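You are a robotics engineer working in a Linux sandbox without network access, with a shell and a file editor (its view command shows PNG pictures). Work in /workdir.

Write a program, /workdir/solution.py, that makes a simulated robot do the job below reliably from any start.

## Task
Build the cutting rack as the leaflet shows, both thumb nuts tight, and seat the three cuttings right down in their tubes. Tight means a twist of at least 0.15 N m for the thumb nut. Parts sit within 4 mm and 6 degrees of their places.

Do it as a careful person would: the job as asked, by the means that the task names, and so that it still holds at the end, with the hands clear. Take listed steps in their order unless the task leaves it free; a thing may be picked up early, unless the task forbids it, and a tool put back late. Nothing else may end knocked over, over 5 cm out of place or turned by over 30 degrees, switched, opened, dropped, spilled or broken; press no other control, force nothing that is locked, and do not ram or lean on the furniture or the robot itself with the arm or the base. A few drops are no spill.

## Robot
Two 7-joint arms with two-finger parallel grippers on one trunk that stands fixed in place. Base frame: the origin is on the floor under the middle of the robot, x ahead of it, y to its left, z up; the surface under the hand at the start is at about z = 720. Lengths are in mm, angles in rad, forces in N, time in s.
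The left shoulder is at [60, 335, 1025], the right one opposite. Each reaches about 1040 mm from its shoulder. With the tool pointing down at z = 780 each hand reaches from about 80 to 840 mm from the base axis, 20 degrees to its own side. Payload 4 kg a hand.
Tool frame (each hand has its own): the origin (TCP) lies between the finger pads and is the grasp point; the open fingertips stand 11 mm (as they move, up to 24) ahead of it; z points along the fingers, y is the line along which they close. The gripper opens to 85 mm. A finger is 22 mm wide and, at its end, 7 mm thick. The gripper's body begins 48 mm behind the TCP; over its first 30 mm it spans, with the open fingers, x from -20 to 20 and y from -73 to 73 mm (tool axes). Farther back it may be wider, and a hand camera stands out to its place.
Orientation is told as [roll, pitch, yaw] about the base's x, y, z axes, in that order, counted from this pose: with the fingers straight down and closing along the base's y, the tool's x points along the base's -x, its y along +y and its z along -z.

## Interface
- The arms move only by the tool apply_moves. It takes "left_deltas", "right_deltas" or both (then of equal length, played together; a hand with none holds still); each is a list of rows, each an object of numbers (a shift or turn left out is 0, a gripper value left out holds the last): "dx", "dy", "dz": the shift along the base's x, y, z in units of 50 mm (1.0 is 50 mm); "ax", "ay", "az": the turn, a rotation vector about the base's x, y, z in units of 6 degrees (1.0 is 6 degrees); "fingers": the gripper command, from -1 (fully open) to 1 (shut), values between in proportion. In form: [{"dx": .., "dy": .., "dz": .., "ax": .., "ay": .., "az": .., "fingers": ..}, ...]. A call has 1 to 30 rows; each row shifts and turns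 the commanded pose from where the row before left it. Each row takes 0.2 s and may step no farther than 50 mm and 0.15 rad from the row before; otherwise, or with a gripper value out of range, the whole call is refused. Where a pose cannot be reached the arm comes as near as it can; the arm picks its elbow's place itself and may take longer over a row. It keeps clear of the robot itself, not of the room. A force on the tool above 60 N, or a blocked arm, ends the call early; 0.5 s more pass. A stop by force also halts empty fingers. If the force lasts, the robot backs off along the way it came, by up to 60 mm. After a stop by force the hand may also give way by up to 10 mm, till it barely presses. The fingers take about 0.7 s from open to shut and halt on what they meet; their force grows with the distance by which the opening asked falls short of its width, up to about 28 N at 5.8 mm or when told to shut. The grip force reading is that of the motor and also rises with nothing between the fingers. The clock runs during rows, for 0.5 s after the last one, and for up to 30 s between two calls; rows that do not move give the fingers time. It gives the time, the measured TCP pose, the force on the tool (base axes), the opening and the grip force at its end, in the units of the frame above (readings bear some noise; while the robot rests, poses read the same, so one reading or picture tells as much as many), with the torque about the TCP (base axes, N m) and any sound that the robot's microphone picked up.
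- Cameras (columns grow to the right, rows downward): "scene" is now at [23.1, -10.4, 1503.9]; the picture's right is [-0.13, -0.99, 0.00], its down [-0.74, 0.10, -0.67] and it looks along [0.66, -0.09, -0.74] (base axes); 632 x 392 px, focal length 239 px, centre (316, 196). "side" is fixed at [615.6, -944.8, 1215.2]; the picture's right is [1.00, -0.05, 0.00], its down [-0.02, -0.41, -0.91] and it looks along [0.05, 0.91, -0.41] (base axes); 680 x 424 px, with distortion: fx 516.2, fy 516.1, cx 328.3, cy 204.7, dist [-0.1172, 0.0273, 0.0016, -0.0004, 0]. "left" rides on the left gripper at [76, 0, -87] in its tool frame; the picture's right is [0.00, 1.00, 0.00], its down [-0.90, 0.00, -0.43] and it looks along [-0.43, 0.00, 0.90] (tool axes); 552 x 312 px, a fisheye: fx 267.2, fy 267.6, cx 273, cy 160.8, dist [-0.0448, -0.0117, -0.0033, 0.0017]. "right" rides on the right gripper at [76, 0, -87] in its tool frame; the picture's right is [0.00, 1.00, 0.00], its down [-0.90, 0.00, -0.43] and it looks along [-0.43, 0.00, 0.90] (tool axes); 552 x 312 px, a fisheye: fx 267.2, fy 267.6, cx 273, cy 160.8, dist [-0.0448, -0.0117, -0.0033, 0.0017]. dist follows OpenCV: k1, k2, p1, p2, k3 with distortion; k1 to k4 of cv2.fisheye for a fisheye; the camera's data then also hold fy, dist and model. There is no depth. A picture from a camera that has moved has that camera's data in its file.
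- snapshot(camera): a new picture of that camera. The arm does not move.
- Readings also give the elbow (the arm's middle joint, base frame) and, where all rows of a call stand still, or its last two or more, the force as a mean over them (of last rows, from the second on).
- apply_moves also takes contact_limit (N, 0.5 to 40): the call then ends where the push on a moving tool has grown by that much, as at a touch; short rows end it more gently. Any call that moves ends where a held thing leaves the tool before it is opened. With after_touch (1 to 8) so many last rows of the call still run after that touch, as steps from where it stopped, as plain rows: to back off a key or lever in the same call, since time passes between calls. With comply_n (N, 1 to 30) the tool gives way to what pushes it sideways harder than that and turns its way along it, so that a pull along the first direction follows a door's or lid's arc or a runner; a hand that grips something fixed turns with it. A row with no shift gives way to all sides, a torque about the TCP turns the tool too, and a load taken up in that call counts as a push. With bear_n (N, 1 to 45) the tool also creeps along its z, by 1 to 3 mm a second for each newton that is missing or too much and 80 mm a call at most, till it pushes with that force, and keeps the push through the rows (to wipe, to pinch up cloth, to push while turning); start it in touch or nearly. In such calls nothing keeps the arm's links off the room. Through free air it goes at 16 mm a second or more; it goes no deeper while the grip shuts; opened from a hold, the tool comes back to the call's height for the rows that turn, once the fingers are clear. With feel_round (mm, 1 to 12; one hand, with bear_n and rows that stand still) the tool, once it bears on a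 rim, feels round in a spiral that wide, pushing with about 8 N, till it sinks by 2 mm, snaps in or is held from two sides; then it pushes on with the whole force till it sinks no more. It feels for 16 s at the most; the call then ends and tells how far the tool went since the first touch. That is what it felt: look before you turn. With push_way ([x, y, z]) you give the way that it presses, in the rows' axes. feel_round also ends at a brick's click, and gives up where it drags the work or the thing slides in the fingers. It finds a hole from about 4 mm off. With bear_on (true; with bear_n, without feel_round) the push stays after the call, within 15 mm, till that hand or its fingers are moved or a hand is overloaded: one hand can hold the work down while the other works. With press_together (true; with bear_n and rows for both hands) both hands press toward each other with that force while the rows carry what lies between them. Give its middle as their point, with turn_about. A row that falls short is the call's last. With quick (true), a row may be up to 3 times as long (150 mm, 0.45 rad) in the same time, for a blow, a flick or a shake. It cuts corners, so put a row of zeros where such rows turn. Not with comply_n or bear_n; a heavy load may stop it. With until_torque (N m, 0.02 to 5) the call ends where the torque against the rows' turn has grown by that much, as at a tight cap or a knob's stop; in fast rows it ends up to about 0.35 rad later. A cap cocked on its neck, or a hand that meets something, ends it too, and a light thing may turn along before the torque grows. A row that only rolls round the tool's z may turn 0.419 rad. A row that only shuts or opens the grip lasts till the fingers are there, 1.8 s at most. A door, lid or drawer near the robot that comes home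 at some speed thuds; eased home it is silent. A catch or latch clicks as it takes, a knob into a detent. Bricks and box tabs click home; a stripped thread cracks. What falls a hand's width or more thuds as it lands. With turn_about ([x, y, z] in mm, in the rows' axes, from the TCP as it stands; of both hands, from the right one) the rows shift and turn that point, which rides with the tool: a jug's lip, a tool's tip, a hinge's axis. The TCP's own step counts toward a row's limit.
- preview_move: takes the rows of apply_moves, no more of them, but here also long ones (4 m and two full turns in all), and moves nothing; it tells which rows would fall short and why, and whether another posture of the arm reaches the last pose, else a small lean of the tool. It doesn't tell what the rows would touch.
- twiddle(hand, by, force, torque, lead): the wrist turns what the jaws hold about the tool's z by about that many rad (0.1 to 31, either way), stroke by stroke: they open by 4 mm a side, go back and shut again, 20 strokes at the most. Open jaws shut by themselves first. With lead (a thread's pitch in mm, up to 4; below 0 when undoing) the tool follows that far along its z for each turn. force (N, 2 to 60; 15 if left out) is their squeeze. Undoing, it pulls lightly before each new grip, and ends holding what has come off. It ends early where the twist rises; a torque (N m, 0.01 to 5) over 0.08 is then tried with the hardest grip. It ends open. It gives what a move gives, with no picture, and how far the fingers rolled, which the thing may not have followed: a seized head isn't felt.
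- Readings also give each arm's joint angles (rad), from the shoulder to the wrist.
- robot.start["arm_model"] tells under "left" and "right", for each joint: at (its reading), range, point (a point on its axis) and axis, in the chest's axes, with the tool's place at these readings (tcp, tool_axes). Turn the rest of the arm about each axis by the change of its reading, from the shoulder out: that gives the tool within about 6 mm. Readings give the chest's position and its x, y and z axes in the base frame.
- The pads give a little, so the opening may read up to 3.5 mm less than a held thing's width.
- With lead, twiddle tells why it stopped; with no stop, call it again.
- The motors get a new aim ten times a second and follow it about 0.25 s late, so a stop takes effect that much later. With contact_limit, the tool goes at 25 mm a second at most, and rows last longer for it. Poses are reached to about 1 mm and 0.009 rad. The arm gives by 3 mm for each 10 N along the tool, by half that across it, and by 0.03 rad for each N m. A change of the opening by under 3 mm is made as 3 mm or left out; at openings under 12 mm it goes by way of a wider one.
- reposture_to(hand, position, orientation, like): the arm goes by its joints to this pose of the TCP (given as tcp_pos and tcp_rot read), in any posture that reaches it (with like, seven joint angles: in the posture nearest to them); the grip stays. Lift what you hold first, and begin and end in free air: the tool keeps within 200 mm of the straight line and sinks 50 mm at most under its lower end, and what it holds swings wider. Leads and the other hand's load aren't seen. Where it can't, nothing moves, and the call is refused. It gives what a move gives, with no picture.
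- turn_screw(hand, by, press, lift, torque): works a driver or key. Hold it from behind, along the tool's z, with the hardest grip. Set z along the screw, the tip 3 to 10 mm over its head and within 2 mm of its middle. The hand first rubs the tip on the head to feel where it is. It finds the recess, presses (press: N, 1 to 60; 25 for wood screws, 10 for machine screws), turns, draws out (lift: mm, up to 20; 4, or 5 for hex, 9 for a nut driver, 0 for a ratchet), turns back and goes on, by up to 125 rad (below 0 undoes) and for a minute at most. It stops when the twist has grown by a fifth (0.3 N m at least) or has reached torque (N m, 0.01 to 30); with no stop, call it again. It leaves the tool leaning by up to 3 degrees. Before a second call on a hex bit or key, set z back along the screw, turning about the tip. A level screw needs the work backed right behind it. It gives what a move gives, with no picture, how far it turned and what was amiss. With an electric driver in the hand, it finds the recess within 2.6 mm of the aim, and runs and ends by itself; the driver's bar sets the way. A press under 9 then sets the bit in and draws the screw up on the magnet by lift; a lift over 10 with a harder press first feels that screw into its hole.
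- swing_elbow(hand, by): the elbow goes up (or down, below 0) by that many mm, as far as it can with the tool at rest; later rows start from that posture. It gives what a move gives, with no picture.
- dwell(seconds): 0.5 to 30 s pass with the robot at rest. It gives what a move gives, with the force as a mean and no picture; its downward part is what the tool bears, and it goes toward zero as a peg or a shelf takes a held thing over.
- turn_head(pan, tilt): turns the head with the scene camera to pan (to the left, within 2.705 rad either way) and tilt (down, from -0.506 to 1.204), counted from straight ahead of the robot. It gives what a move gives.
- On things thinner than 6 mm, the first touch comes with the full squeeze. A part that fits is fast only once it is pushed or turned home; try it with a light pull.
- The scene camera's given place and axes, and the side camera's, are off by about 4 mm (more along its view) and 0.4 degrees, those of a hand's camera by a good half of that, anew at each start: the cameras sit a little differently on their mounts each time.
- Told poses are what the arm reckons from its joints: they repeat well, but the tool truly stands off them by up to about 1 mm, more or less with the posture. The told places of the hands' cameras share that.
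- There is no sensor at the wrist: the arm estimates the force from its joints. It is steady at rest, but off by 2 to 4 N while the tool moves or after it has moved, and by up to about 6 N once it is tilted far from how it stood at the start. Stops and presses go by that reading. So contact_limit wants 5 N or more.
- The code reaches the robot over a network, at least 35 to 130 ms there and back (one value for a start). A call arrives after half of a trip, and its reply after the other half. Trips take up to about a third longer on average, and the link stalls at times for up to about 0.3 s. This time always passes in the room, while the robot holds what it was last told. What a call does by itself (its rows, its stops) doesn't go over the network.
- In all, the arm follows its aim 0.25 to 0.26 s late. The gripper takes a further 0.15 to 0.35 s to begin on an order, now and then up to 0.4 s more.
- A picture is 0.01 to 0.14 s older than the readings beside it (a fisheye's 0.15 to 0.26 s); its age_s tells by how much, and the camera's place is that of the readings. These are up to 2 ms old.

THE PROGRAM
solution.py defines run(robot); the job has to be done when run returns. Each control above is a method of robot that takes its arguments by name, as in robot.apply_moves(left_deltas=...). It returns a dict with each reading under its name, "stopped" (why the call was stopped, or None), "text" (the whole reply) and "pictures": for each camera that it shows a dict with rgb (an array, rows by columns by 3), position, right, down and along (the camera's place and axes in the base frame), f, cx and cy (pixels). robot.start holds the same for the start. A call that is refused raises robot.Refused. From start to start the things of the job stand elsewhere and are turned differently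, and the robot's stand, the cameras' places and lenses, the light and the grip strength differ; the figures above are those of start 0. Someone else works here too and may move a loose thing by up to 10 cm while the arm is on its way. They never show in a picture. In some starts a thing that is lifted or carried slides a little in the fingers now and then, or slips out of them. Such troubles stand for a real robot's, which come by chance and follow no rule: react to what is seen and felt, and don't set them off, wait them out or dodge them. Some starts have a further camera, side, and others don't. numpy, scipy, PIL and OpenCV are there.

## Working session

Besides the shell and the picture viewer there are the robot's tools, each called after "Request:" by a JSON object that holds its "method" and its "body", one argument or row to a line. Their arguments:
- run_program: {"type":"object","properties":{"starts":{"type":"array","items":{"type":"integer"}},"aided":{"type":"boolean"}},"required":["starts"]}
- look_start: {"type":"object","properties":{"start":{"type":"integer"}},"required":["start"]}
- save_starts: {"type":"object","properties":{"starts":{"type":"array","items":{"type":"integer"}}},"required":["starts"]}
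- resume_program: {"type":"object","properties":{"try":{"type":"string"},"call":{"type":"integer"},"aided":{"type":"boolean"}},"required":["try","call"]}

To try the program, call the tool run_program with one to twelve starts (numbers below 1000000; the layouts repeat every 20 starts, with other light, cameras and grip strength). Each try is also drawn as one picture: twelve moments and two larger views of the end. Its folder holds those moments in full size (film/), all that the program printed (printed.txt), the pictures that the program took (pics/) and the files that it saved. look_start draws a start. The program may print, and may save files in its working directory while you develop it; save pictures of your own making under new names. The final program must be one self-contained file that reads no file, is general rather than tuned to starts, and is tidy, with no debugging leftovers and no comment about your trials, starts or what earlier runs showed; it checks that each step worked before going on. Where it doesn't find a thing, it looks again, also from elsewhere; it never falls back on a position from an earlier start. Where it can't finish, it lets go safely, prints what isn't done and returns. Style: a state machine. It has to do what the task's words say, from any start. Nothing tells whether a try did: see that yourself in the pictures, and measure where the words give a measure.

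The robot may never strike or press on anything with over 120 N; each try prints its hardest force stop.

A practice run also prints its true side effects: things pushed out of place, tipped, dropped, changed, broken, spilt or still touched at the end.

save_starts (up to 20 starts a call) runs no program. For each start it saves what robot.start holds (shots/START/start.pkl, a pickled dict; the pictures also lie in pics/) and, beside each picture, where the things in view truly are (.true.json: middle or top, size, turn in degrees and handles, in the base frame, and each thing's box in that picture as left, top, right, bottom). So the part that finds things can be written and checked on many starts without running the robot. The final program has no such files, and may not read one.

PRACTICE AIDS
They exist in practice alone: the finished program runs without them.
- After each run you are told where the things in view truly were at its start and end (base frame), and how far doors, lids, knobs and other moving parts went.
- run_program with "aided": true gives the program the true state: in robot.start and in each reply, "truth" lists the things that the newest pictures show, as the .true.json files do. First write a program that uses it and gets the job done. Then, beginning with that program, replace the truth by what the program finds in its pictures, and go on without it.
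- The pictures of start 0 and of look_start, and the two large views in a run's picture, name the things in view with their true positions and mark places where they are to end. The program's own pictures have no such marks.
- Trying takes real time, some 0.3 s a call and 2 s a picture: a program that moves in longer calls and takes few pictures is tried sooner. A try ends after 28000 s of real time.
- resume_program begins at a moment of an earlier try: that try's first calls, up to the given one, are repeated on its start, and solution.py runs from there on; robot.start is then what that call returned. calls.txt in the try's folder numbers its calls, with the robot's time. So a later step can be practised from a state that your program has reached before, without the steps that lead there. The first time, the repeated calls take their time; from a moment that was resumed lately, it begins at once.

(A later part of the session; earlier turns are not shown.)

```bash
cd /workdir; cat src/d_hands.py src/e_planning.py src/f_scene.py
```

```text
# --------------------------------------------------------------------- hands

WRIST = 309.5  # from the TCP back to the middle of the wrist
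REACH = 733.0  # from the shoulder to the middle of the wrist
PARKING = {"left": ([430, 380, 1000], [-0.4, 0.4, -0.6, 1.5, 0.25, 1.35, 2.5]),
           "right": ([430, -380, 1000], [-0.8, 0.55, -1.15, 1.7, 0.5, 1.3, 2.6])}


class Setback(Exception):
    """A check has failed."""


def tool_pose(position, lean, yaw):
    """The tool pointing down, turned about the vertical, then leaned by a rotation vector."""
    return shift(*position) @ turn(lean) @ turn(yaw * Z) @ DOWN


def yaw_of(tool):
    return np.arctan2(-tool[..., 1, 0] - tool[..., 0, 1], tool[..., 1, 1] - tool[..., 0, 0])


def rows_through(poses, stride, spin=0.145):
    """The rows of apply_moves that lead from the first pose through the others."""
    rows = []
    for start, end in zip(poses, poses[1:]):
        step, rotation = (end - start)[:3, 3], rotation_between(start, end)
        count = int(max(norm(step) / stride, norm(rotation) / spin)) + 1
        values = np.r_[step / 50, rotation / np.radians(6)] / count
        rows += [dict(zip(("dx", "dy", "dz", "ax", "ay", "az"), map(float, values))) for _ in range(count)]
    return rows


class Hand:
    """One arm with its gripper and its camera."""

    def __init__(self, robot, name):
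        self.robot, self.name = robot, name
        self.side = 1 if name == "left" else -1
        self.middle_yaw = 2.6 * self.side  # here the last joint is in the middle of its range
        self.shoulder = np.array([60, 330 * self.side, 0]) + robot.start["chest position"]
        self.ruled_out = []
        self.take_readings(robot.start)
        self.told_mount = inverse(self.pose) @ camera_pose(robot.start["pictures"][name])
        self.mount, self.mount_support = self.told_mount, 0.0

    def take_readings(self, reply):
        self.pose = shift(*reply[self.name + "_tcp_pos"])
        self.pose[:3, :3] = Rotation.from_euler("xyz", reply[self.name + "_tcp_rot"]).as_matrix() @ DOWN[:3, :3]
        self.opening = reply[self.name + "_gripper_width"]
        self.holding = self.opening > 1.5 and reply[self.name + "_grip_force"] > 12
        self.last_joint = reply[self.name + "_joint angles"][6]

    def call(self, control, **arguments):
        try:
            reply = getattr(self.robot, control)(**arguments)
        except self.robot.Refused as refusal:
            raise Setback(f"the robot refused {control}: {refusal}")
        self.take_readings(reply)
        return reply

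    def play(self, rows, **options):
        """Plays rows; tells why they were stopped, if they were."""
        was_holding = self.holding
        stopped = self.call("apply_moves", **{self.name + "_deltas": rows}, **options)["stopped"]
        if was_holding and not self.holding and "fingers" not in rows[0]:
            raise Setback("the part slipped out of the fingers")
        return stopped

    def follow(self, poses, stride, **options):
        rows = rows_through([self.pose, *poses], stride) + [{}]
        for first in range(0, len(rows), 30):
            stopped = self.play(rows[first:first + 30], **options)
            if stopped:
                return stopped
        return None

    def move(self, poses, stride=40.0):
        """Moves through free air, with a second go at the last pose if the first one misses it."""
        for path in (poses, poses[-1:]):
            stopped = self.follow(path, stride)
            if stopped:
                raise Setback(stopped)
            miss, skew = norm((self.pose - poses[-1])[:3, 3]), norm(rotation_between(self.pose, poses[-1]))
            if miss < 6 and skew < 0.05:
                return
            if miss > 25 or skew > 0.2:
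                break
        self.ruled_out.append(poses[-1])
        raise Setback("the arm fell short")

    def creep(self, *poses, force=7.0):
        """Moves slowly through the poses until the tool meets that force."""
        self.follow(poses, 3.0, contact_limit=force)

    def feel_down(self):
        """Presses down lightly and circles until the held part sinks in."""
        self.play([{}, {}], bear_n=8, feel_round=3, push_way=[0, 0, -1])

    def wipe(self, way):
        """Drags the fingertips along under a light push."""
        self.play(rows_through([self.pose, shift(*way) @ self.pose], 4.0), bear_n=7)

    def set_fingers(self, opening):
        if abs(opening - self.opening) > 2:
            self.play([{"fingers": float(np.clip(1 - 2 * opening / FULL_OPENING, -1, 1))}])

    def park(self):
        position, joints = PARKING[self.name]
        self.call("reposture_to", hand=self.name, position=position, orientation=[0, 0, 0], like=joints)

    def look(self):
        picture = self.robot.snapshot(camera=self.name)["pictures"][self.name]
        if self.mount_support < 0.8 and self.opening > FULL_OPENING - 2:
            mount, support = true_mount(picture, self.told_mount, self.opening)
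            if support > max(self.mount_support, 0.5):
                self.mount, self.mount_support = mount, support
        return View(picture, self.pose @ self.mount, [(finger_shade(round(self.opening)), self.pose)])

    def glide(self, goal, stride=25.0):
        """Poses from here to the goal, turning the way that keeps the last joint in its range."""
        ends = [np.r_[pose[:3, 3], swing(-Z, pose[:3, 2]), nearest_angle(yaw_of(pose), near)]
                for pose, near in ((self.pose, self.middle_yaw - self.side * self.last_joint), (goal, self.middle_yaw))]
        change = ends[1] - ends[0]
        count = int(max(norm(change[:3]) / stride, (norm(change[3:6]) + abs(change[6])) / (stride / 175))) + 1
        return [tool_pose(values[:3], values[3:6], values[6]) for values in np.linspace(*ends, count + 1)]

    def within_reach(self, pose):
        """The pose, drawn level toward the shoulder if the arm is too short for it."""
        arm = pose[:3, 3] - WRIST * pose[:3, 2] - self.shoulder
        excess = norm(arm[:2]) - np.sqrt(max((REACH + 1) ** 2 - arm[2] ** 2, 0))
        return shift(*-max(excess, 0) * unit(arm[:2])) @ pose

    def reaches(self, goal):
        """Asks the robot whether the arm gets there; a pose that it misses is ruled out."""
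        poses = [self.within_reach(pose) for pose in self.glide(goal, stride=100)]
        rows = rows_through(poses, 200, spin=1)
        reached = "every row is in reach" in self.robot.preview_move(**{self.name + "_deltas": rows})["text"]
        if not reached:
            self.ruled_out.append(goal)
        return reached

    def strain(self, tools):
        """How awkward each tool pose is for the arm and its camera; infinite where it is out of the question."""
        position, forward = tools[..., :3, 3], tools[..., :3, 2]
        stretch = norm(position - WRIST * forward - self.shoulder)
        outward = unit((position - self.shoulder) * [1, 1, 0])
        ahead, aside = (forward * outward).sum(-1), np.cross(outward, forward)[..., 2]
        twist = np.abs(nearest_angle(yaw_of(tools) - self.middle_yaw, 0))
        sight = tools[..., 2, :3] @ unit(15 * Z - self.told_mount[:3, 3])
        cost = (np.maximum(stretch - 690, 0) / 100 + 3 * np.minimum(ahead, 0) ** 2 + aside ** 2
                + 0.05 * twist ** 2 + (1 + sight))
        possible = (stretch < REACH) & (stretch > 300) & (ahead > -0.6) & (forward[..., 2] < 0.3) & (twist < 2.7)
        for pose in self.ruled_out:
            possible &= (norm(position - pose[:3, 3]) > 40) | ((tools[..., :3, :3] * pose[:3, :3]).sum((-1, -2)) < 2.94)
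        return np.where(possible, cost, np.inf)


# ------------------------------------------------------------------ planning

STANDOFF = 45.0  # how far back along the tool the hand stops to look
TRAVEL_MARGIN = 12.0

Plan = namedtuple("Plan", "cost hand grasp start goal pick place")


def clearances(points, obstacles):
    """How near each point comes to the table or to one of the (model, pose) pairs, up to 20 mm."""
    least = np.minimum(points[..., 2] - TABLE_HEIGHT, 20.0)
    for model, pose in obstacles:
        local = apply(inverse(pose), points)
        close = ((local > model.low - 20) & (local < model.high + 20)).all(-1)
        if close.any():
            least[close] = np.minimum(least[close], model.distance(local[close]))
    return least


def room_at(tool, width, play, obstacles):
    """The hand's clearance while it comes to a part open and rises with it shut."""
    opened = apply(tool, hand_cloud(round(min(width + play, FULL_OPENING))))
    shut = apply(tool, hand_cloud(round(width)))
    swept = [opened - back * tool[:3, 2] for back in (0, STANDOFF / 2, STANDOFF)] + [shut + up * Z for up in (1, 20, 45)]
    return clearances(np.concatenate(swept), obstacles).min()


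def roomy_opening(tool, width, obstacles):
    """The widest opening that keeps the fingers as clear as they can be."""
    rooms = [room_at(tool, width, play, obstacles) for play in PLAYS]
    return min(FULL_OPENING, width + next(play for play, room in zip(PLAYS, rooms) if room >= min(5, rooms[-1])))


def stances(hand, kind, pose, holds, obstacles):
    """Tool poses for each grasp and each like turn of a part, and their strains; infinite where plainly blocked."""
    alike = np.array([pose @ turn(2 * np.pi * k / kind.turns * Z) for k in range(kind.turns)])
    tools = alike @ np.array([grasp.pose for grasp in holds])[:, None]
    strain = np.maximum(hand.strain(tools), hand.strain(shift(z=kind.entry + 5) @ tools))
    lowest = (tools[..., 2, :3] @ HAND_BODY.corners.T).min(-1) + tools[..., 2, 3]
    strain[lowest < TABLE_HEIGHT + BOARD_THICKNESS] = np.inf
    openings = [grasp.width + PLAYS[-1] for grasp in holds]
    tips = np.array([rectangle(8, opening / 2 + 6, z=fingertip(opening)) for opening in openings])
    possible = np.isfinite(strain)
    blocked = clearances(apply_each(tools, tips[:, None])[possible], obstacles).min(-1) < 0.5
    strain[possible] += np.where(blocked, np.inf, 0)
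    return tools, strain


def best_stance(tools, strains, width, obstacles):
    """The least costly of some tool poses that has room, as (cost, pose)."""
    best = np.inf, None
    for k in np.argsort(strains):
        if strains[k] >= best[0]:
            break
        room = room_at(tools[k], width, PLAYS[-1], obstacles)
        cost = strains[k] + 0.3 * max(3 - room, 0)
        if room > 0.5 and cost < best[0]:
            best = cost, tools[k]
    return best


def plan_transfer(hands, kind, holds, start, goal, obstacles):
    """The best hand and grasp to take a part from one pose to another, or None."""
    options = []
    for hand in hands:
        ends = [stances(hand, kind, pose, holds, obstacles) for pose in (start, goal)]
        for k, grasp in enumerate(holds):
            bound = grasp.cost + sum(strains[k].min() for _, strains in ends)
            options.append((bound, hand, grasp, [(tools[k], strains[k]) for tools, strains in ends]))
    best = Plan(np.inf, *[None] * 6)
    for bound, hand, grasp, ends in sorted(options, key=lambda option: option[0]):
        if bound >= best.cost:
            break
        pick_cost, pick = best_stance(*ends[0], grasp.width, obstacles)
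        if pick is not None:
            place_cost, place = best_stance(*ends[1], grasp.width, obstacles)
            if grasp.cost + pick_cost + place_cost < best.cost:
                best = Plan(grasp.cost + pick_cost + place_cost, hand, grasp, start, goal, pick, place)
    return best if best.hand else None


def layings(kind, spots, obstacles):
    """Poses in which a part lies clear on one of some spots, those with its top toward the robot first."""
    for spot, angle, rest in product(spots, (0, 0.8, -0.8, 1.6, -1.6, np.pi), kind.rests):
        facing = turn((np.pi + angle - np.arctan2(rest[1, 2], rest[0, 2])) * Z) @ rest
        pose = shift(*spot - apply(facing, kind.model.centre) * [1, 1, 0]) @ facing
        if clearances(apply(pose, kind.skin), obstacles[1:]).min() > 10:
            yield pose


def plan_laying(hands, kind, start, spots, seat, obstacles):
    """A transfer that lays a part on a free spot, from where it can go to its seat, or None."""
    for goal in layings(kind, spots, obstacles):
        plan = plan_transfer(hands, kind, kind.holds + kind.rescues, start, goal, obstacles)
        if plan and plan_transfer(hands, kind, kind.holds, goal, seat, obstacles):
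            return plan
    return None


def plan_nudge(hands, kind, pose, spot, obstacles):
    """A hand, a pose for its shut fingertips on top of a part, and a way to drag it into the open; or None."""
    skin, centre = apply(pose, kind.skin), apply(pose, kind.model.centre)
    way = max(circle(35, sides=16), key=lambda way: 0.03 * way @ unit(spot - centre) + sum(
        np.sort(clearances(skin + share * way, obstacles[1:]))[:20].mean() for share in (0.3, 1)))
    top = [*centre[:2], skin[norm((skin - centre)[:, :2]) < 15, 2].max()]
    tools = np.array([tool_pose(top, lean, yaw) @ shift(z=-fingertip(0))
                      for lean in lattice((0.6, 0.6, 0), (0.2, 0.2, 1)) for yaw in np.arange(8) * np.pi / 4])
    options = [(*best_stance(tools, hand.strain(tools) + 1 + tools[:, 2, 2], 0, obstacles), hand) for hand in hands]
    _, tool, hand = min(options, key=lambda option: option[0])
    return None if tool is None else (hand, tool, way)


def least_lift(hand, pose, cloud, obstacles):
    """How far a tool pose has to be raised for some points in its frame to pass over everything."""
    return next((lift for lift in range(0, 240, 6)
                 if clearances(apply(hand.within_reach(shift(z=lift) @ pose), cloud), obstacles).min() > TRAVEL_MARGIN), 240)


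def route(hand, goal, load, obstacles):
    """Poses from the hand to the goal that rise over whatever is in the way.

    load holds points of what is carried, in the tool frame.
    """
    cloud, poses = np.r_[hand_cloud(round(hand.opening)), load], hand.glide(goal)
    lifts = ndimage.maximum_filter1d([least_lift(hand, pose, cloud, obstacles) for pose in poses], 3)
    lifts = np.minimum(np.maximum.accumulate(lifts), np.maximum.accumulate(lifts[::-1])[::-1])
    return [hand.within_reach(shift(z=lift) @ pose) for pose, lift in zip(poses + [goal], [*lifts, 0])]


# --------------------------------------------------------------------- scene

LEAST_SCORE = 0.3
LEAST_LEAD = 0.15  # the score at which a find is worth a closer look


class Part:
    def __init__(self, kind):
        self.kind = kind
        self.pose = None  # None while its whereabouts are unknown
        self.home = None  # its pose as supplied
        self.last_seen = WORK_AREA.mean(0)

    def lose(self, pose):
        self.pose, self.last_seen = None, apply(pose, self.kind.model.centre)


class Scene:
    """What is known to be on the table."""

    def __init__(self):
        self.base = None
        self.fixtures = []
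        self.parts = [Part(kind) for kind, count in SUPPLY.items() for _ in range(count)]
        self.refuted = []  # places of finds that a closer look did not bear out

    def missing(self, kind=None):
        return [part for part in self.parts if part.pose is None and kind in (None, part.kind)]

    def obstacles(self, without=None):
        return self.fixtures + [(part.kind.model, part.pose) for part in self.parts
                                if part.pose is not None and part is not without]

    def board_points(self, margin=0.0):
        model, pose = self.fixtures[0]
        points = WORK_AREA + BOARD_THICKNESS * Z
        return points[model.distance(apply(inverse(pose), points) * [1, 1, 0] - Z) < margin]

    def resting_places(self):
        """Points on the table round the board, on the board, on the base and on the rail."""
        places = [self.board_points(35) - BOARD_THICKNESS * Z]
        for model, pose in self.fixtures[:2] + [item for item in self.obstacles() if item[0] is RAIL.model]:
            top = WORK_AREA * [1, 1, 0] + apply(pose, model.corners)[:, 2].max() * Z
            places.append(top[model.distance(apply(inverse(pose), top - 2 * Z)) < 0])
        places = np.concatenate(places)
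        covered = [model.distance(apply(inverse(pose), places + 4 * Z)) < 0 for model, pose in self.fixtures[:2]]
        return places[~np.any(covered, 0)]

    def free_spots(self, part):
        """Places on the board with room round them, near the robot and the rack, best first."""
        points = self.board_points(-0.5)[::7]
        room = np.min([model.distance(apply(inverse(pose), points + 5 * Z)) for model, pose in self.obstacles(part)[1:]], 0)
        room = np.minimum(room, points[:, 0] - points[:, 0].min() + 10)
        merit = np.minimum(room, 70) - 0.15 * np.maximum(points[:, 0] - 660, 0) - 0.03 * np.abs(points[:, 1])
        spots = []
        for _ in range(3):
            spots.append(points[merit.argmax()])
            merit[norm(points - spots[-1]) < 70] = -np.inf
        return spots

    def find_base(self, views):
        found = search(BASE, views, [shift(z=BASE.stand)], WORK_AREA + BOARD_THICKNESS * Z)
        if found and found[0][0] > 0.5:
            pose = found[0][1]
            self.base = placed(turn(nearest_angle(2 * heading(pose), 0) / 2 * Z), pose[:3, 3])
            self.fixtures = [(BASE.holder, self.base @ shift(z=-BASE.stand)), (BASE.model, self.base)]

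    def find_supplied(self, views):
        """Looks for the missing parts as they are supplied, standing on the board or in holders."""
        for kind in filter(self.missing, SUPPLY):
            for score, pose in search(kind, views, [shift(z=kind.stand)], self.board_points(), self.obstacles()):
                if score > LEAST_SCORE and self.missing(kind) and self.has_room(kind, pose):
                    part = self.missing(kind)[0]
                    part.pose = part.home = pose
                    if kind.holder:
                        facing = self.base if kind.round else turn(heading(pose) * Z)
                        self.fixtures.append((kind.holder, placed(facing, pose[:3, 3] - kind.stand * Z)))

    def find_fallen(self, kind, views, around, within, guesses, least_score):
        """A part's pose, however it lies, with most trust in what is near a place and not refuted; or None."""
        places = self.resting_places()
        places = places[norm((places - around)[:, :2]) < within]
        finds = [(least_score, None)]
        for score, pose in search(kind, views, kind.rests + kind.props, places, self.obstacles(), guesses, leaning=True):
            centre = apply(pose, kind.model.centre)
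            doubts = sum(norm(centre - place) < 20 for place in self.refuted)
            if self.has_room(kind, pose):
                finds.append((score * 0.6 ** doubts * np.exp(-norm((centre - around)[:2]) / 600), pose))
        return max(finds, key=lambda find: find[0])[1]

    def has_room(self, kind, pose):
        return clearances(apply(pose, kind.inside), self.obstacles()[len(self.fixtures):]).min() > -3
```

```bash
cd /workdir; cat src/g_job.py
```

```text
# ------------------------------------------------------------------- the job

# Viewpoints: the TCP's place from the base or from a part, and the tool's forward lean.
SURVEYS = ([(-130, y, 210, 0.6) for y in (-250, 0, 250)],
           [(-40, y, 190, 0.5) for y in (-330, -110, 110, 300)],
           [(-190, y, 150, 0.7) for y in (-330, -110, 110, 300)])
CLOSE_VIEWPOINTS = [(-30, -90, 65, 0.6), (-100, 0, 50, 1.1), (-30, 90, 65, 0.6)]
LEAFLET_VIEWPOINTS = [(130, -40, 170, 1.35), (170, -90, 160, 1.3), (60, 0, 170, 1.5), (150, 90, 170, 1.35)]
INSPECTION_VIEWPOINTS = [(-105, -45, 140, 1.3), (-90, 45, 160, 1.15)]

# How far a guessed pose may be off, usually and at worst: three shifts and three turns.
NEARBY = np.array([[3, 3, 1.5, 0.04, 0.04, 0.05], [9, 9, 4.5, 0.12, 0.12, 0.15]])
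SEATED = np.array([[1.5, 1.5, 2, 0.03, 0.03, 0.03], [4.5, 4.5, 6, 0.09, 0.09, 0.09]])
IN_HAND = np.array([[2.5, 0.5, 2, 0.02, 0.09, 0.015], [5.5, 0.7, 5.5, 0.025, 0.35, 0.025]])
IN_MORTISE = np.array([0.5, 0.5, 0.1, 0.005, 0.003, 0.01])
FIXED = np.array([2, 2, 1.2, 0.003, 0.003, 0.005])

TRIES_PER_STEP = 12


def misfit(kind, pose, goal):
    """How far a part is from a goal pose: sideways, upward and in angle."""
    offset = apply(pose, kind.model.centre) - apply(goal, kind.model.centre)
    twist = 0 if kind.round else nearest_angle(2 * heading(inverse(goal) @ pose), 0) / 2
    return norm(offset[:2]), offset[2], np.hypot(norm(swing(pose[:3, 2], goal[:3, 2])), twist)


def sits_at(kind, pose, goal):
    return pose is not None and (np.abs(misfit(kind, pose, goal)) < kind.tolerance).all()


def deep_in(kind, pose, goal):
    """Whether a part is so far into its seat that drawing it out could lift the rack."""
    sideways, upward, _ = misfit(kind, pose, goal)
    return sideways < 10 and upward < kind.entry - 22


def tool_for(kind, held, tool, goal):
    """The tool pose nearest to the given one that brings the held part to a goal."""
    pose = tool @ held
    pose = turn(swing(pose[:3, 2], goal[:3, 2])) @ pose
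    if not kind.round:
        pose = pose @ turn(-nearest_angle(2 * heading(inverse(goal) @ pose), 0) / 2 * Z)
    return placed(pose, goal[:3, 3]) @ inverse(held)


def twist_met(stopped):
    """The torque that the reason for a twiddle's stop speaks for."""
    slip = re.search(r"slip, at about ([\d.]+) N m", stopped or "")
    return float(slip[1]) if slip else NUT_TORQUE * ("twist" in (stopped or ""))


class Job:
    """The state machine. Each state is a method that returns the next state."""

    def __init__(self, robot):
        self.hands = [Hand(robot, "right"), Hand(robot, "left")]
        self.hand = None  # the hand at work; the other one is parked
        self.scene = Scene()
        self.steps = []
        self.seated = {}  # step: its part
        self.tight = set()
        self.turned = Counter()  # step: how far its nut has been spun
        self.setbacks = Counter()
        self.searches = 0  # for the part that is lost
        self.step = self.part = self.plan = None
        self.held = None  # the carried part's pose in the tool frame
        self.goal = None  # where the carried part is to go

    def run(self):
        state = self.get_ready
        while state:
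            try:
                state = state()
            except Setback as setback:
                state = self.recover(state, setback)
        self.report()

    # ---- moving

    def use(self, hand):
        if self.hand not in (None, hand):
            self.park()
        self.hand = hand

    def park(self):
        self.travel(tool_pose(PARKING[self.hand.name][0], -0.3 * Y, self.hand.middle_yaw))

    def travel(self, goal):
        if self.held is None:
            self.hand.move(route(self.hand, goal, np.zeros((0, 3)), self.scene.obstacles()))
        else:
            load = self.part.kind.model.cloud(self.held)
            self.hand.move(route(self.hand, goal, load, self.scene.obstacles(self.part)))

    def back_off(self):
        self.hand.move([self.hand.within_reach(self.hand.pose @ shift(z=-STANDOFF))], 15)

    def let_go(self, width):
        hand = self.hand
        if self.held is not None:
            self.part.pose, self.held = hand.pose @ self.held, None
        hand.set_fingers(roomy_opening(hand.pose, width, self.scene.obstacles(self.part)))
        self.back_off()

    def reach_in(self, tool):
        """Brings the open fingers from the standoff to a tool pose, stopping at any touch."""
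        self.hand.move([self.hand.within_reach(tool @ shift(z=10 - STANDOFF))])
        for _ in range(2):
            self.hand.creep(tool)
            if norm((self.hand.pose - tool)[:3, 3]) < 2.5:
                return
        self.back_off()
        raise Setback("something is in the way of the fingers")

    # ---- seeing

    def look_from(self, viewpoint, anchor=None):
        """A view from beside an anchor, or the base, with the hand on that side."""
        if anchor is None:
            base = self.scene.base if self.scene.base is not None else shift(*WORK_AREA.mean(0) + [-30, 0, 30])
            position = anchor = apply(base, viewpoint[:3])
        else:
            position = anchor + viewpoint[:3]
        self.use(self.hands[int(anchor[1] > 60)])
        self.hand.set_fingers(FULL_OPENING)
        tool = tool_pose(position, -viewpoint[3] * Y, np.pi)
        self.travel(shift(z=least_lift(self.hand, tool, hand_cloud(FULL_OPENING), self.scene.obstacles())) @ tool)
        return self.hand.look()

    def look_over(self, viewpoints):
        return [self.look_from(point) for point in viewpoints[::-1 if self.hand is self.hands[1] else 1]]

    def sight_part(self, part, guesses, views, spreads, **options):
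        """Locates a part near one of some guessed poses, or farther off if it fits clearly better there; else None."""
        kind, blockers, fits = part.kind, self.scene.obstacles(part), []
        for guess in guesses:
            for spread, bonus in ((np.minimum(spreads[0], kind.leeway), 0.08), (spreads[1], 0)):
                pose, support = locate(kind.model, guess, views, spread, blockers, kind.gains, **options)
                fits.append((support + bonus, pose if support > kind.least_support else None))
        return max(fits, key=lambda fit: fit[0])[1]

    def sight_held(self, view):
        tool = self.hand.pose
        return self.sight_part(self.part, [tool @ self.held], [view], IN_HAND, axes=tool, pivot=apply(tool, 15 * Z))

    def sight_base(self, views, blockers=()):
        """The base's pose as the views show it, going by all the wooden parts of the rack; else None."""
        wood = [step for step in self.seated if step.kind in (UPRIGHT, RAIL)]
        rack = Model.joined([(BASE.model, np.eye(4))] + [(step.kind.model, shift(*step.seat)) for step in wood])
        blockers = [*blockers, *((step.kind.model, part.pose) for step, part in self.seated.items() if step not in wood)]
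        pose, support = locate(rack, self.scene.base, views, FIXED, blockers, pivot=self.scene.base[:3, 3])
        return pose if support > BASE.least_support else None

    def stud_offset(self, base, view, blockers):
        """How far the studs that the step's part goes over stand off their places, on average."""
        offsets = []
        for step, part in self.seated.items():
            if step.kind is UPRIGHT and abs(step.seat[1] - self.step.seat[1]) < 100:
                seat = self.seat_of(step, base)
                others = [item for item in self.scene.obstacles(part) if item[1] is not self.part.pose]
                pose, _ = locate(UPRIGHT.model, seat, [view], IN_MORTISE, others + blockers, pivot=seat[:3, 3])
                offsets.append(apply(pose, 77 * Z) - apply(seat, 77 * Z))
        return np.mean(offsets, 0) * [1, 1, 0]

    def seat(self):
        return self.seat_of(self.step, self.scene.base)

    def seat_of(self, step, base):
        """Where a step's part goes; a nut that is not yet tight stands higher."""
        return base @ shift(*step.seat) @ shift(z=NUT_TRAVEL * (step.kind is NUT and step not in self.tight))

    # ---- states

    def get_ready(self):
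        for hand in self.hands:
            hand.look()
            hand.park()
        return self.survey

    def survey(self):
        """Looks for the base and the parts, from other places while something is missing."""
        for viewpoints in SURVEYS:
            views = self.look_over(viewpoints)
            if self.scene.base is None:
                self.scene.find_base(views)
            if self.scene.base is not None:
                self.scene.find_supplied(views)
            if not self.scene.missing():
                break
        if self.scene.base is None:
            raise Setback("the rack's base is not in sight")
        return self.read_leaflet

    def read_leaflet(self):
        for viewpoint in LEAFLET_VIEWPOINTS:
            colours = colours_on_leaflet(self.look_from(viewpoint))
            if colours:
                self.steps = assembly_steps(colours)
                return self.choose
        raise Setback("the leaflet can't be read")

    def choose(self):
        """Takes up the first open step, with a lost part for it or else the nearest one."""
        self.step = next(iter(self.open_steps()), None)
        self.part = self.seated.get(self.step)
        if self.step is None:
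            return self.inspect
        if self.part:
            return self.fasten
        spare = [part for part in self.scene.parts if part.kind is self.step.kind and part not in self.seated.values()]
        self.part = min(spare, key=lambda part: 0 if part.pose is None else norm((part.pose - self.seat())[:3, 3]))
        return self.seek if self.part.pose is None else self.plan_move

    def seek(self):
        """Looks over the table for a lost part, from other places after each failure."""
        part = self.part
        views = self.look_over(SURVEYS[self.searches % len(SURVEYS)])
        self.searches += 1
        guesses = [pose for pose in (self.seat(), part.home) if pose is not None]
        part.pose = self.scene.find_fallen(part.kind, views, part.last_seen, np.inf, guesses, LEAST_LEAD)
        if part.pose is None:
            raise Setback("the part is not in sight")
        return self.study

    def study(self):
        """Makes out from close by how a part lies."""
        part, lead = self.part, self.part.pose
        centre = apply(lead, part.kind.model.centre)
        views = [self.look_from(point, centre) for point in CLOSE_VIEWPOINTS]
        part.pose = None
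        part.pose = self.scene.find_fallen(part.kind, views, centre, part.kind.model.radius / 2 + 20, [lead], LEAST_SCORE)
        if part.pose is None:
            self.scene.refuted.append(centre)
            raise Setback("a closer look does not show the part")
        return self.verify if sits_at(part.kind, part.pose, self.seat()) else self.plan_move

    def plan_move(self):
        """Plans to take the part to its seat or, failing that, to lay it down in a handier pose."""
        part, kind, obstacles = self.part, self.part.kind, self.scene.obstacles(self.part)
        for _ in range(8):
            self.plan = (plan_transfer(self.hands, kind, kind.holds, part.pose, self.seat(), obstacles)
                         or plan_laying(self.hands, kind, part.pose, self.scene.free_spots(part), self.seat(), obstacles))
            if self.plan and self.plan.hand.reaches(self.plan.pick) and self.plan.hand.reaches(self.plan.place):
                return self.approach
            if not self.plan:
                break
        return self.nudge

    def nudge(self):
        """Drags a part that can't be taken hold of toward the open."""
        part, pose = self.part, self.part.pose
        plan = plan_nudge(self.hands, part.kind, pose, self.scene.free_spots(part)[0], self.scene.obstacles(part))
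        if plan:
            hand, tool, way = plan
            self.use(hand)
            hand.set_fingers(0)
            self.travel(shift(z=30) @ tool)
            hand.creep(shift(z=-6) @ tool)
            hand.wipe(way)
            hand.move([shift(z=40) @ hand.pose], 15)
        part.lose(pose)
        raise Setback("there is no room to take hold of the part")

    def approach(self):
        """Stops short of the part and looks whether it is still where it was seen."""
        part, plan = self.part, self.plan
        self.use(plan.hand)
        self.hand.set_fingers(roomy_opening(plan.pick, plan.grasp.width, self.scene.obstacles(part)))
        self.travel(plan.pick @ shift(z=-STANDOFF))
        part.pose = self.sight_part(part, [plan.start], [self.hand.look()], NEARBY)
        if part.pose is None:
            part.lose(plan.start)
            raise Setback("the part is not where it was seen")
        sideways, upward, angle = misfit(part.kind, part.pose, plan.start)
        if np.hypot(sideways, upward) > 5 or angle > 0.12:
            raise Setback("the part lies a little differently")
        return self.pick

    def pick(self):
        hand, part, plan = self.hand, self.part, self.plan
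        grip = apply(inverse(plan.start) @ plan.pick, 15 * Z)
        before, after = apply(plan.start, grip), apply(part.pose, grip)
        self.reach_in(shift(*after - before) @ turn(rotation_between(plan.start, part.pose) * Z, before) @ plan.pick)
        hand.set_fingers(0)
        if not hand.holding or abs(hand.opening - plan.grasp.width) > 4:
            width = hand.opening
            part.lose(plan.start)
            self.let_go(plan.grasp.width)
            raise Setback(f"the fingers shut at {width} mm")
        self.held, self.goal, self.searches = inverse(plan.pick) @ plan.start, plan.goal, 0
        self.scene.refuted.clear()
        if not sits_at(part.kind, plan.goal, self.seat()):
            return self.lay_down
        return self.insert if deep_in(part.kind, part.pose, plan.goal) else self.align

    def align(self):
        """Sees the held part and the rack in one picture and brings the part over its seat."""
        hand, kind = self.hand, self.part.kind
        tool = tool_for(kind, self.held, self.plan.place, self.goal)
        aside = kind.aside + 10 * (self.setbacks[self.step] % 3)
        for _ in range(3):
            self.travel(shift(-aside, 0, kind.entry + 22) @ tool)
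            view = hand.look()
            pose = self.sight_held(view)
            base = None if pose is None else self.sight_base([view], [(kind.model, pose)])
            if base is None:
                raise Setback("the part and the rack can't both be made out")
            self.held, self.goal = inverse(hand.pose) @ pose, self.seat_of(self.step, base)
            if kind in (RAIL, NUT):
                self.goal = shift(*self.stud_offset(base, view, [(kind.model, pose)])) @ self.goal
            before, tool = tool, tool_for(kind, self.held, tool, self.goal)
            if np.isinf(hand.strain(tool)) or room_at(tool, hand.opening, PLAYS[-1], self.scene.obstacles(self.part)) < -1:
                return self.put_back
            if norm(rotation_between(before, tool)) < 0.04:
                break
        hand.move([shift(z=kind.entry + height) @ tool for height in (22, 12)], 20)
        return self.insert

    def insert(self):
        """Lowers the part by touch and lets go only once it is down, or too far in to be drawn out."""
        hand, kind = self.hand, self.part.kind
        tool = tool_for(kind, self.held, hand.pose, self.goal)
        over = shift(z=min(kind.entry + 3, (hand.pose - tool)[2, 3])) @ tool
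        hand.creep(over, shift(z=-3) @ tool, force=kind.push)
        if (hand.pose - tool)[2, 3] > kind.snag:
            hand.feel_down()
        pose = self.sight_held(hand.look())
        if pose is not None:
            self.held = inverse(hand.pose) @ pose
        pose = hand.pose @ self.held
        if not sits_at(kind, pose, self.goal) and not deep_in(kind, pose, self.goal):
            hand.move([shift(z=kind.entry + 12 - (hand.pose - tool)[2, 3]) @ hand.pose], 10)
            raise Setback("the part does not go in")
        self.let_go(hand.opening)
        return self.verify

    def verify(self):
        part, view = self.part, self.hand.look()
        base = self.sight_base([view], [(part.kind.model, part.pose)])
        seat = self.seat() if base is None else self.seat_of(self.step, base)
        part.pose = self.sight_part(part, [seat, part.pose], [view], SEATED)
        if not sits_at(part.kind, part.pose, seat):
            if part.pose is None or not deep_in(part.kind, part.pose, seat):
                part.lose(seat)
            raise Setback("the part does not sit in its place")
        self.seated[self.step] = part
        return self.choose

    def fasten(self):
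        """Spins the nut down the length of its thread, until it has stood up to the torque twice running."""
        nut = self.part
        height = apply(self.scene.base, self.step.seat)[2] + 10

        def over_nut(hand, lean, yaw):
            centre = [*apply(nut.pose, 10 * Z)[:2], height]
            return tool_pose(centre, lean * np.cross(unit((centre - hand.shoulder) * [1, 1, 0]), Z), yaw) @ shift(z=-18.5)

        hand, lean = next(((hand, lean) for lean in np.arange(0, 0.2, 0.005) for hand in self.hands
                           if np.isfinite(hand.strain(over_nut(hand, lean, np.pi)))), (None, None))
        if hand is None:
            raise Setback("the nut is out of reach")
        self.use(hand)
        hand.set_fingers(40)
        self.travel(over_nut(hand, lean, np.pi) @ shift(z=-STANDOFF))
        seen = self.sight_part(nut, [nut.pose], [hand.look()], SEATED)
        if not sits_at(NUT, seen, nut.pose):
            del self.seated[self.step]
            nut.lose(nut.pose)
            raise Setback("the nut is not on its stud")
        self.reach_in(over_nut(hand, lean, np.pi))
        resisted = 0
        for _ in range(9):
            reply = hand.call("twiddle", hand=hand.name, by=8, force=15, torque=NUT_TORQUE, lead=THREAD_PITCH)
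            self.turned[self.step] += reply["fingers rolled"]
            resisted = resisted + 1 if twist_met(reply["stopped"]) > LEAST_NUT_TORQUE else 0
            if resisted == 2 or reply["stopped"] and not resisted:
                break
            hand.move([over_nut(hand, lean, np.pi)], 5)
        hand.set_fingers(45)
        self.back_off()
        if resisted < 2:
            raise Setback("the nut does not get tight")
        if self.turned[self.step] < 0.6 * 2 * np.pi * NUT_TRAVEL / THREAD_PITCH:
            raise Setback("the nut jams before it is down")
        self.tight.add(self.step)
        nut.pose = shift(z=-NUT_TRAVEL) @ nut.pose
        return self.choose

    def lay_down(self):
        """Sets the held part down by touch, outside the rack."""
        self.travel(shift(z=self.part.kind.stand + 25) @ self.plan.place)
        self.hand.creep(shift(z=-8) @ self.plan.place)
        self.let_go(self.hand.opening)
        return self.choose

    def put_back(self):
        """Finds a place for a part that can't be fitted as it is held: its holder, or a free spot."""
        hand, part, obstacles = self.hand, self.part, self.scene.obstacles(self.part)
        self.setbacks[self.step] += 1
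        spots, grasp = self.scene.free_spots(part), Grasp(inverse(self.held), hand.opening, 0)
        for goal in [part.home] * (part.home is not None) + list(layings(part.kind, spots, obstacles)):
            tools, strains = stances(hand, part.kind, goal, [grasp], obstacles)
            _, tool = best_stance(tools[0], strains[0], grasp.width, obstacles)
            if tool is not None:
                break
        else:
            tool = placed(self.plan.pick, spots[0])
            tool = shift(z=spots[0][2] - apply(tool @ self.held, part.kind.skin)[:, 2].min()) @ tool
        self.plan = self.plan._replace(place=tool)
        return self.lay_down

    def inspect(self):
        """Looks at the finished rack from the front; a cutting that has risen or tipped is seated anew."""
        views = [self.look_from(point) for point in INSPECTION_VIEWPOINTS]
        base = self.sight_base(views)
        for step, part in list(self.seated.items()):
            seat = self.seat_of(step, self.scene.base if base is None else base)
            pose = self.sight_part(part, [seat], views, SEATED)
            if step.kind in CUTTINGS.values() and not sits_at(step.kind, pose, seat):
                self.step = step
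                part.lose(seat)
                del self.seated[step]
                raise Setback("the part no longer sits in its place")
        return self.retire

    def retire(self):
        if self.held is not None and self.hand.holding:
            self.put_back()()
        if self.hand:
            self.park()
        return None

    # ---- when a check fails

    def recover(self, state, setback):
        print(f"{self.step.name if self.step else 'preparing'}: {setback}")
        self.setbacks[self.step] += 1
        if self.held is not None and not self.hand.holding:
            self.part.lose(self.hand.pose @ self.held)
            self.held = None
        if self.step not in self.seated:
            self.tight.discard(self.step)
        if state == self.retire:
            return None
        if self.setbacks[self.step] >= TRIES_PER_STEP:
            return self.retire
        if self.held is not None:
            return self.align if self.setbacks[self.step] % 4 and state != self.lay_down else self.put_back
        return self.choose if self.steps else self.survey

    def open_steps(self):
        return [step for step in self.steps if step not in (self.tight if step.kind is NUT else self.seated)]

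    def report(self):
        if not self.steps:
            print("Not done: the whole job.")
        elif self.open_steps():
            print("Not done:", ", ".join(step.name for step in self.open_steps()) + ".")
        else:
            print("The rack is built, both nuts are tight and the cuttings are seated.")


def run(robot):
    Job(robot).run()
```

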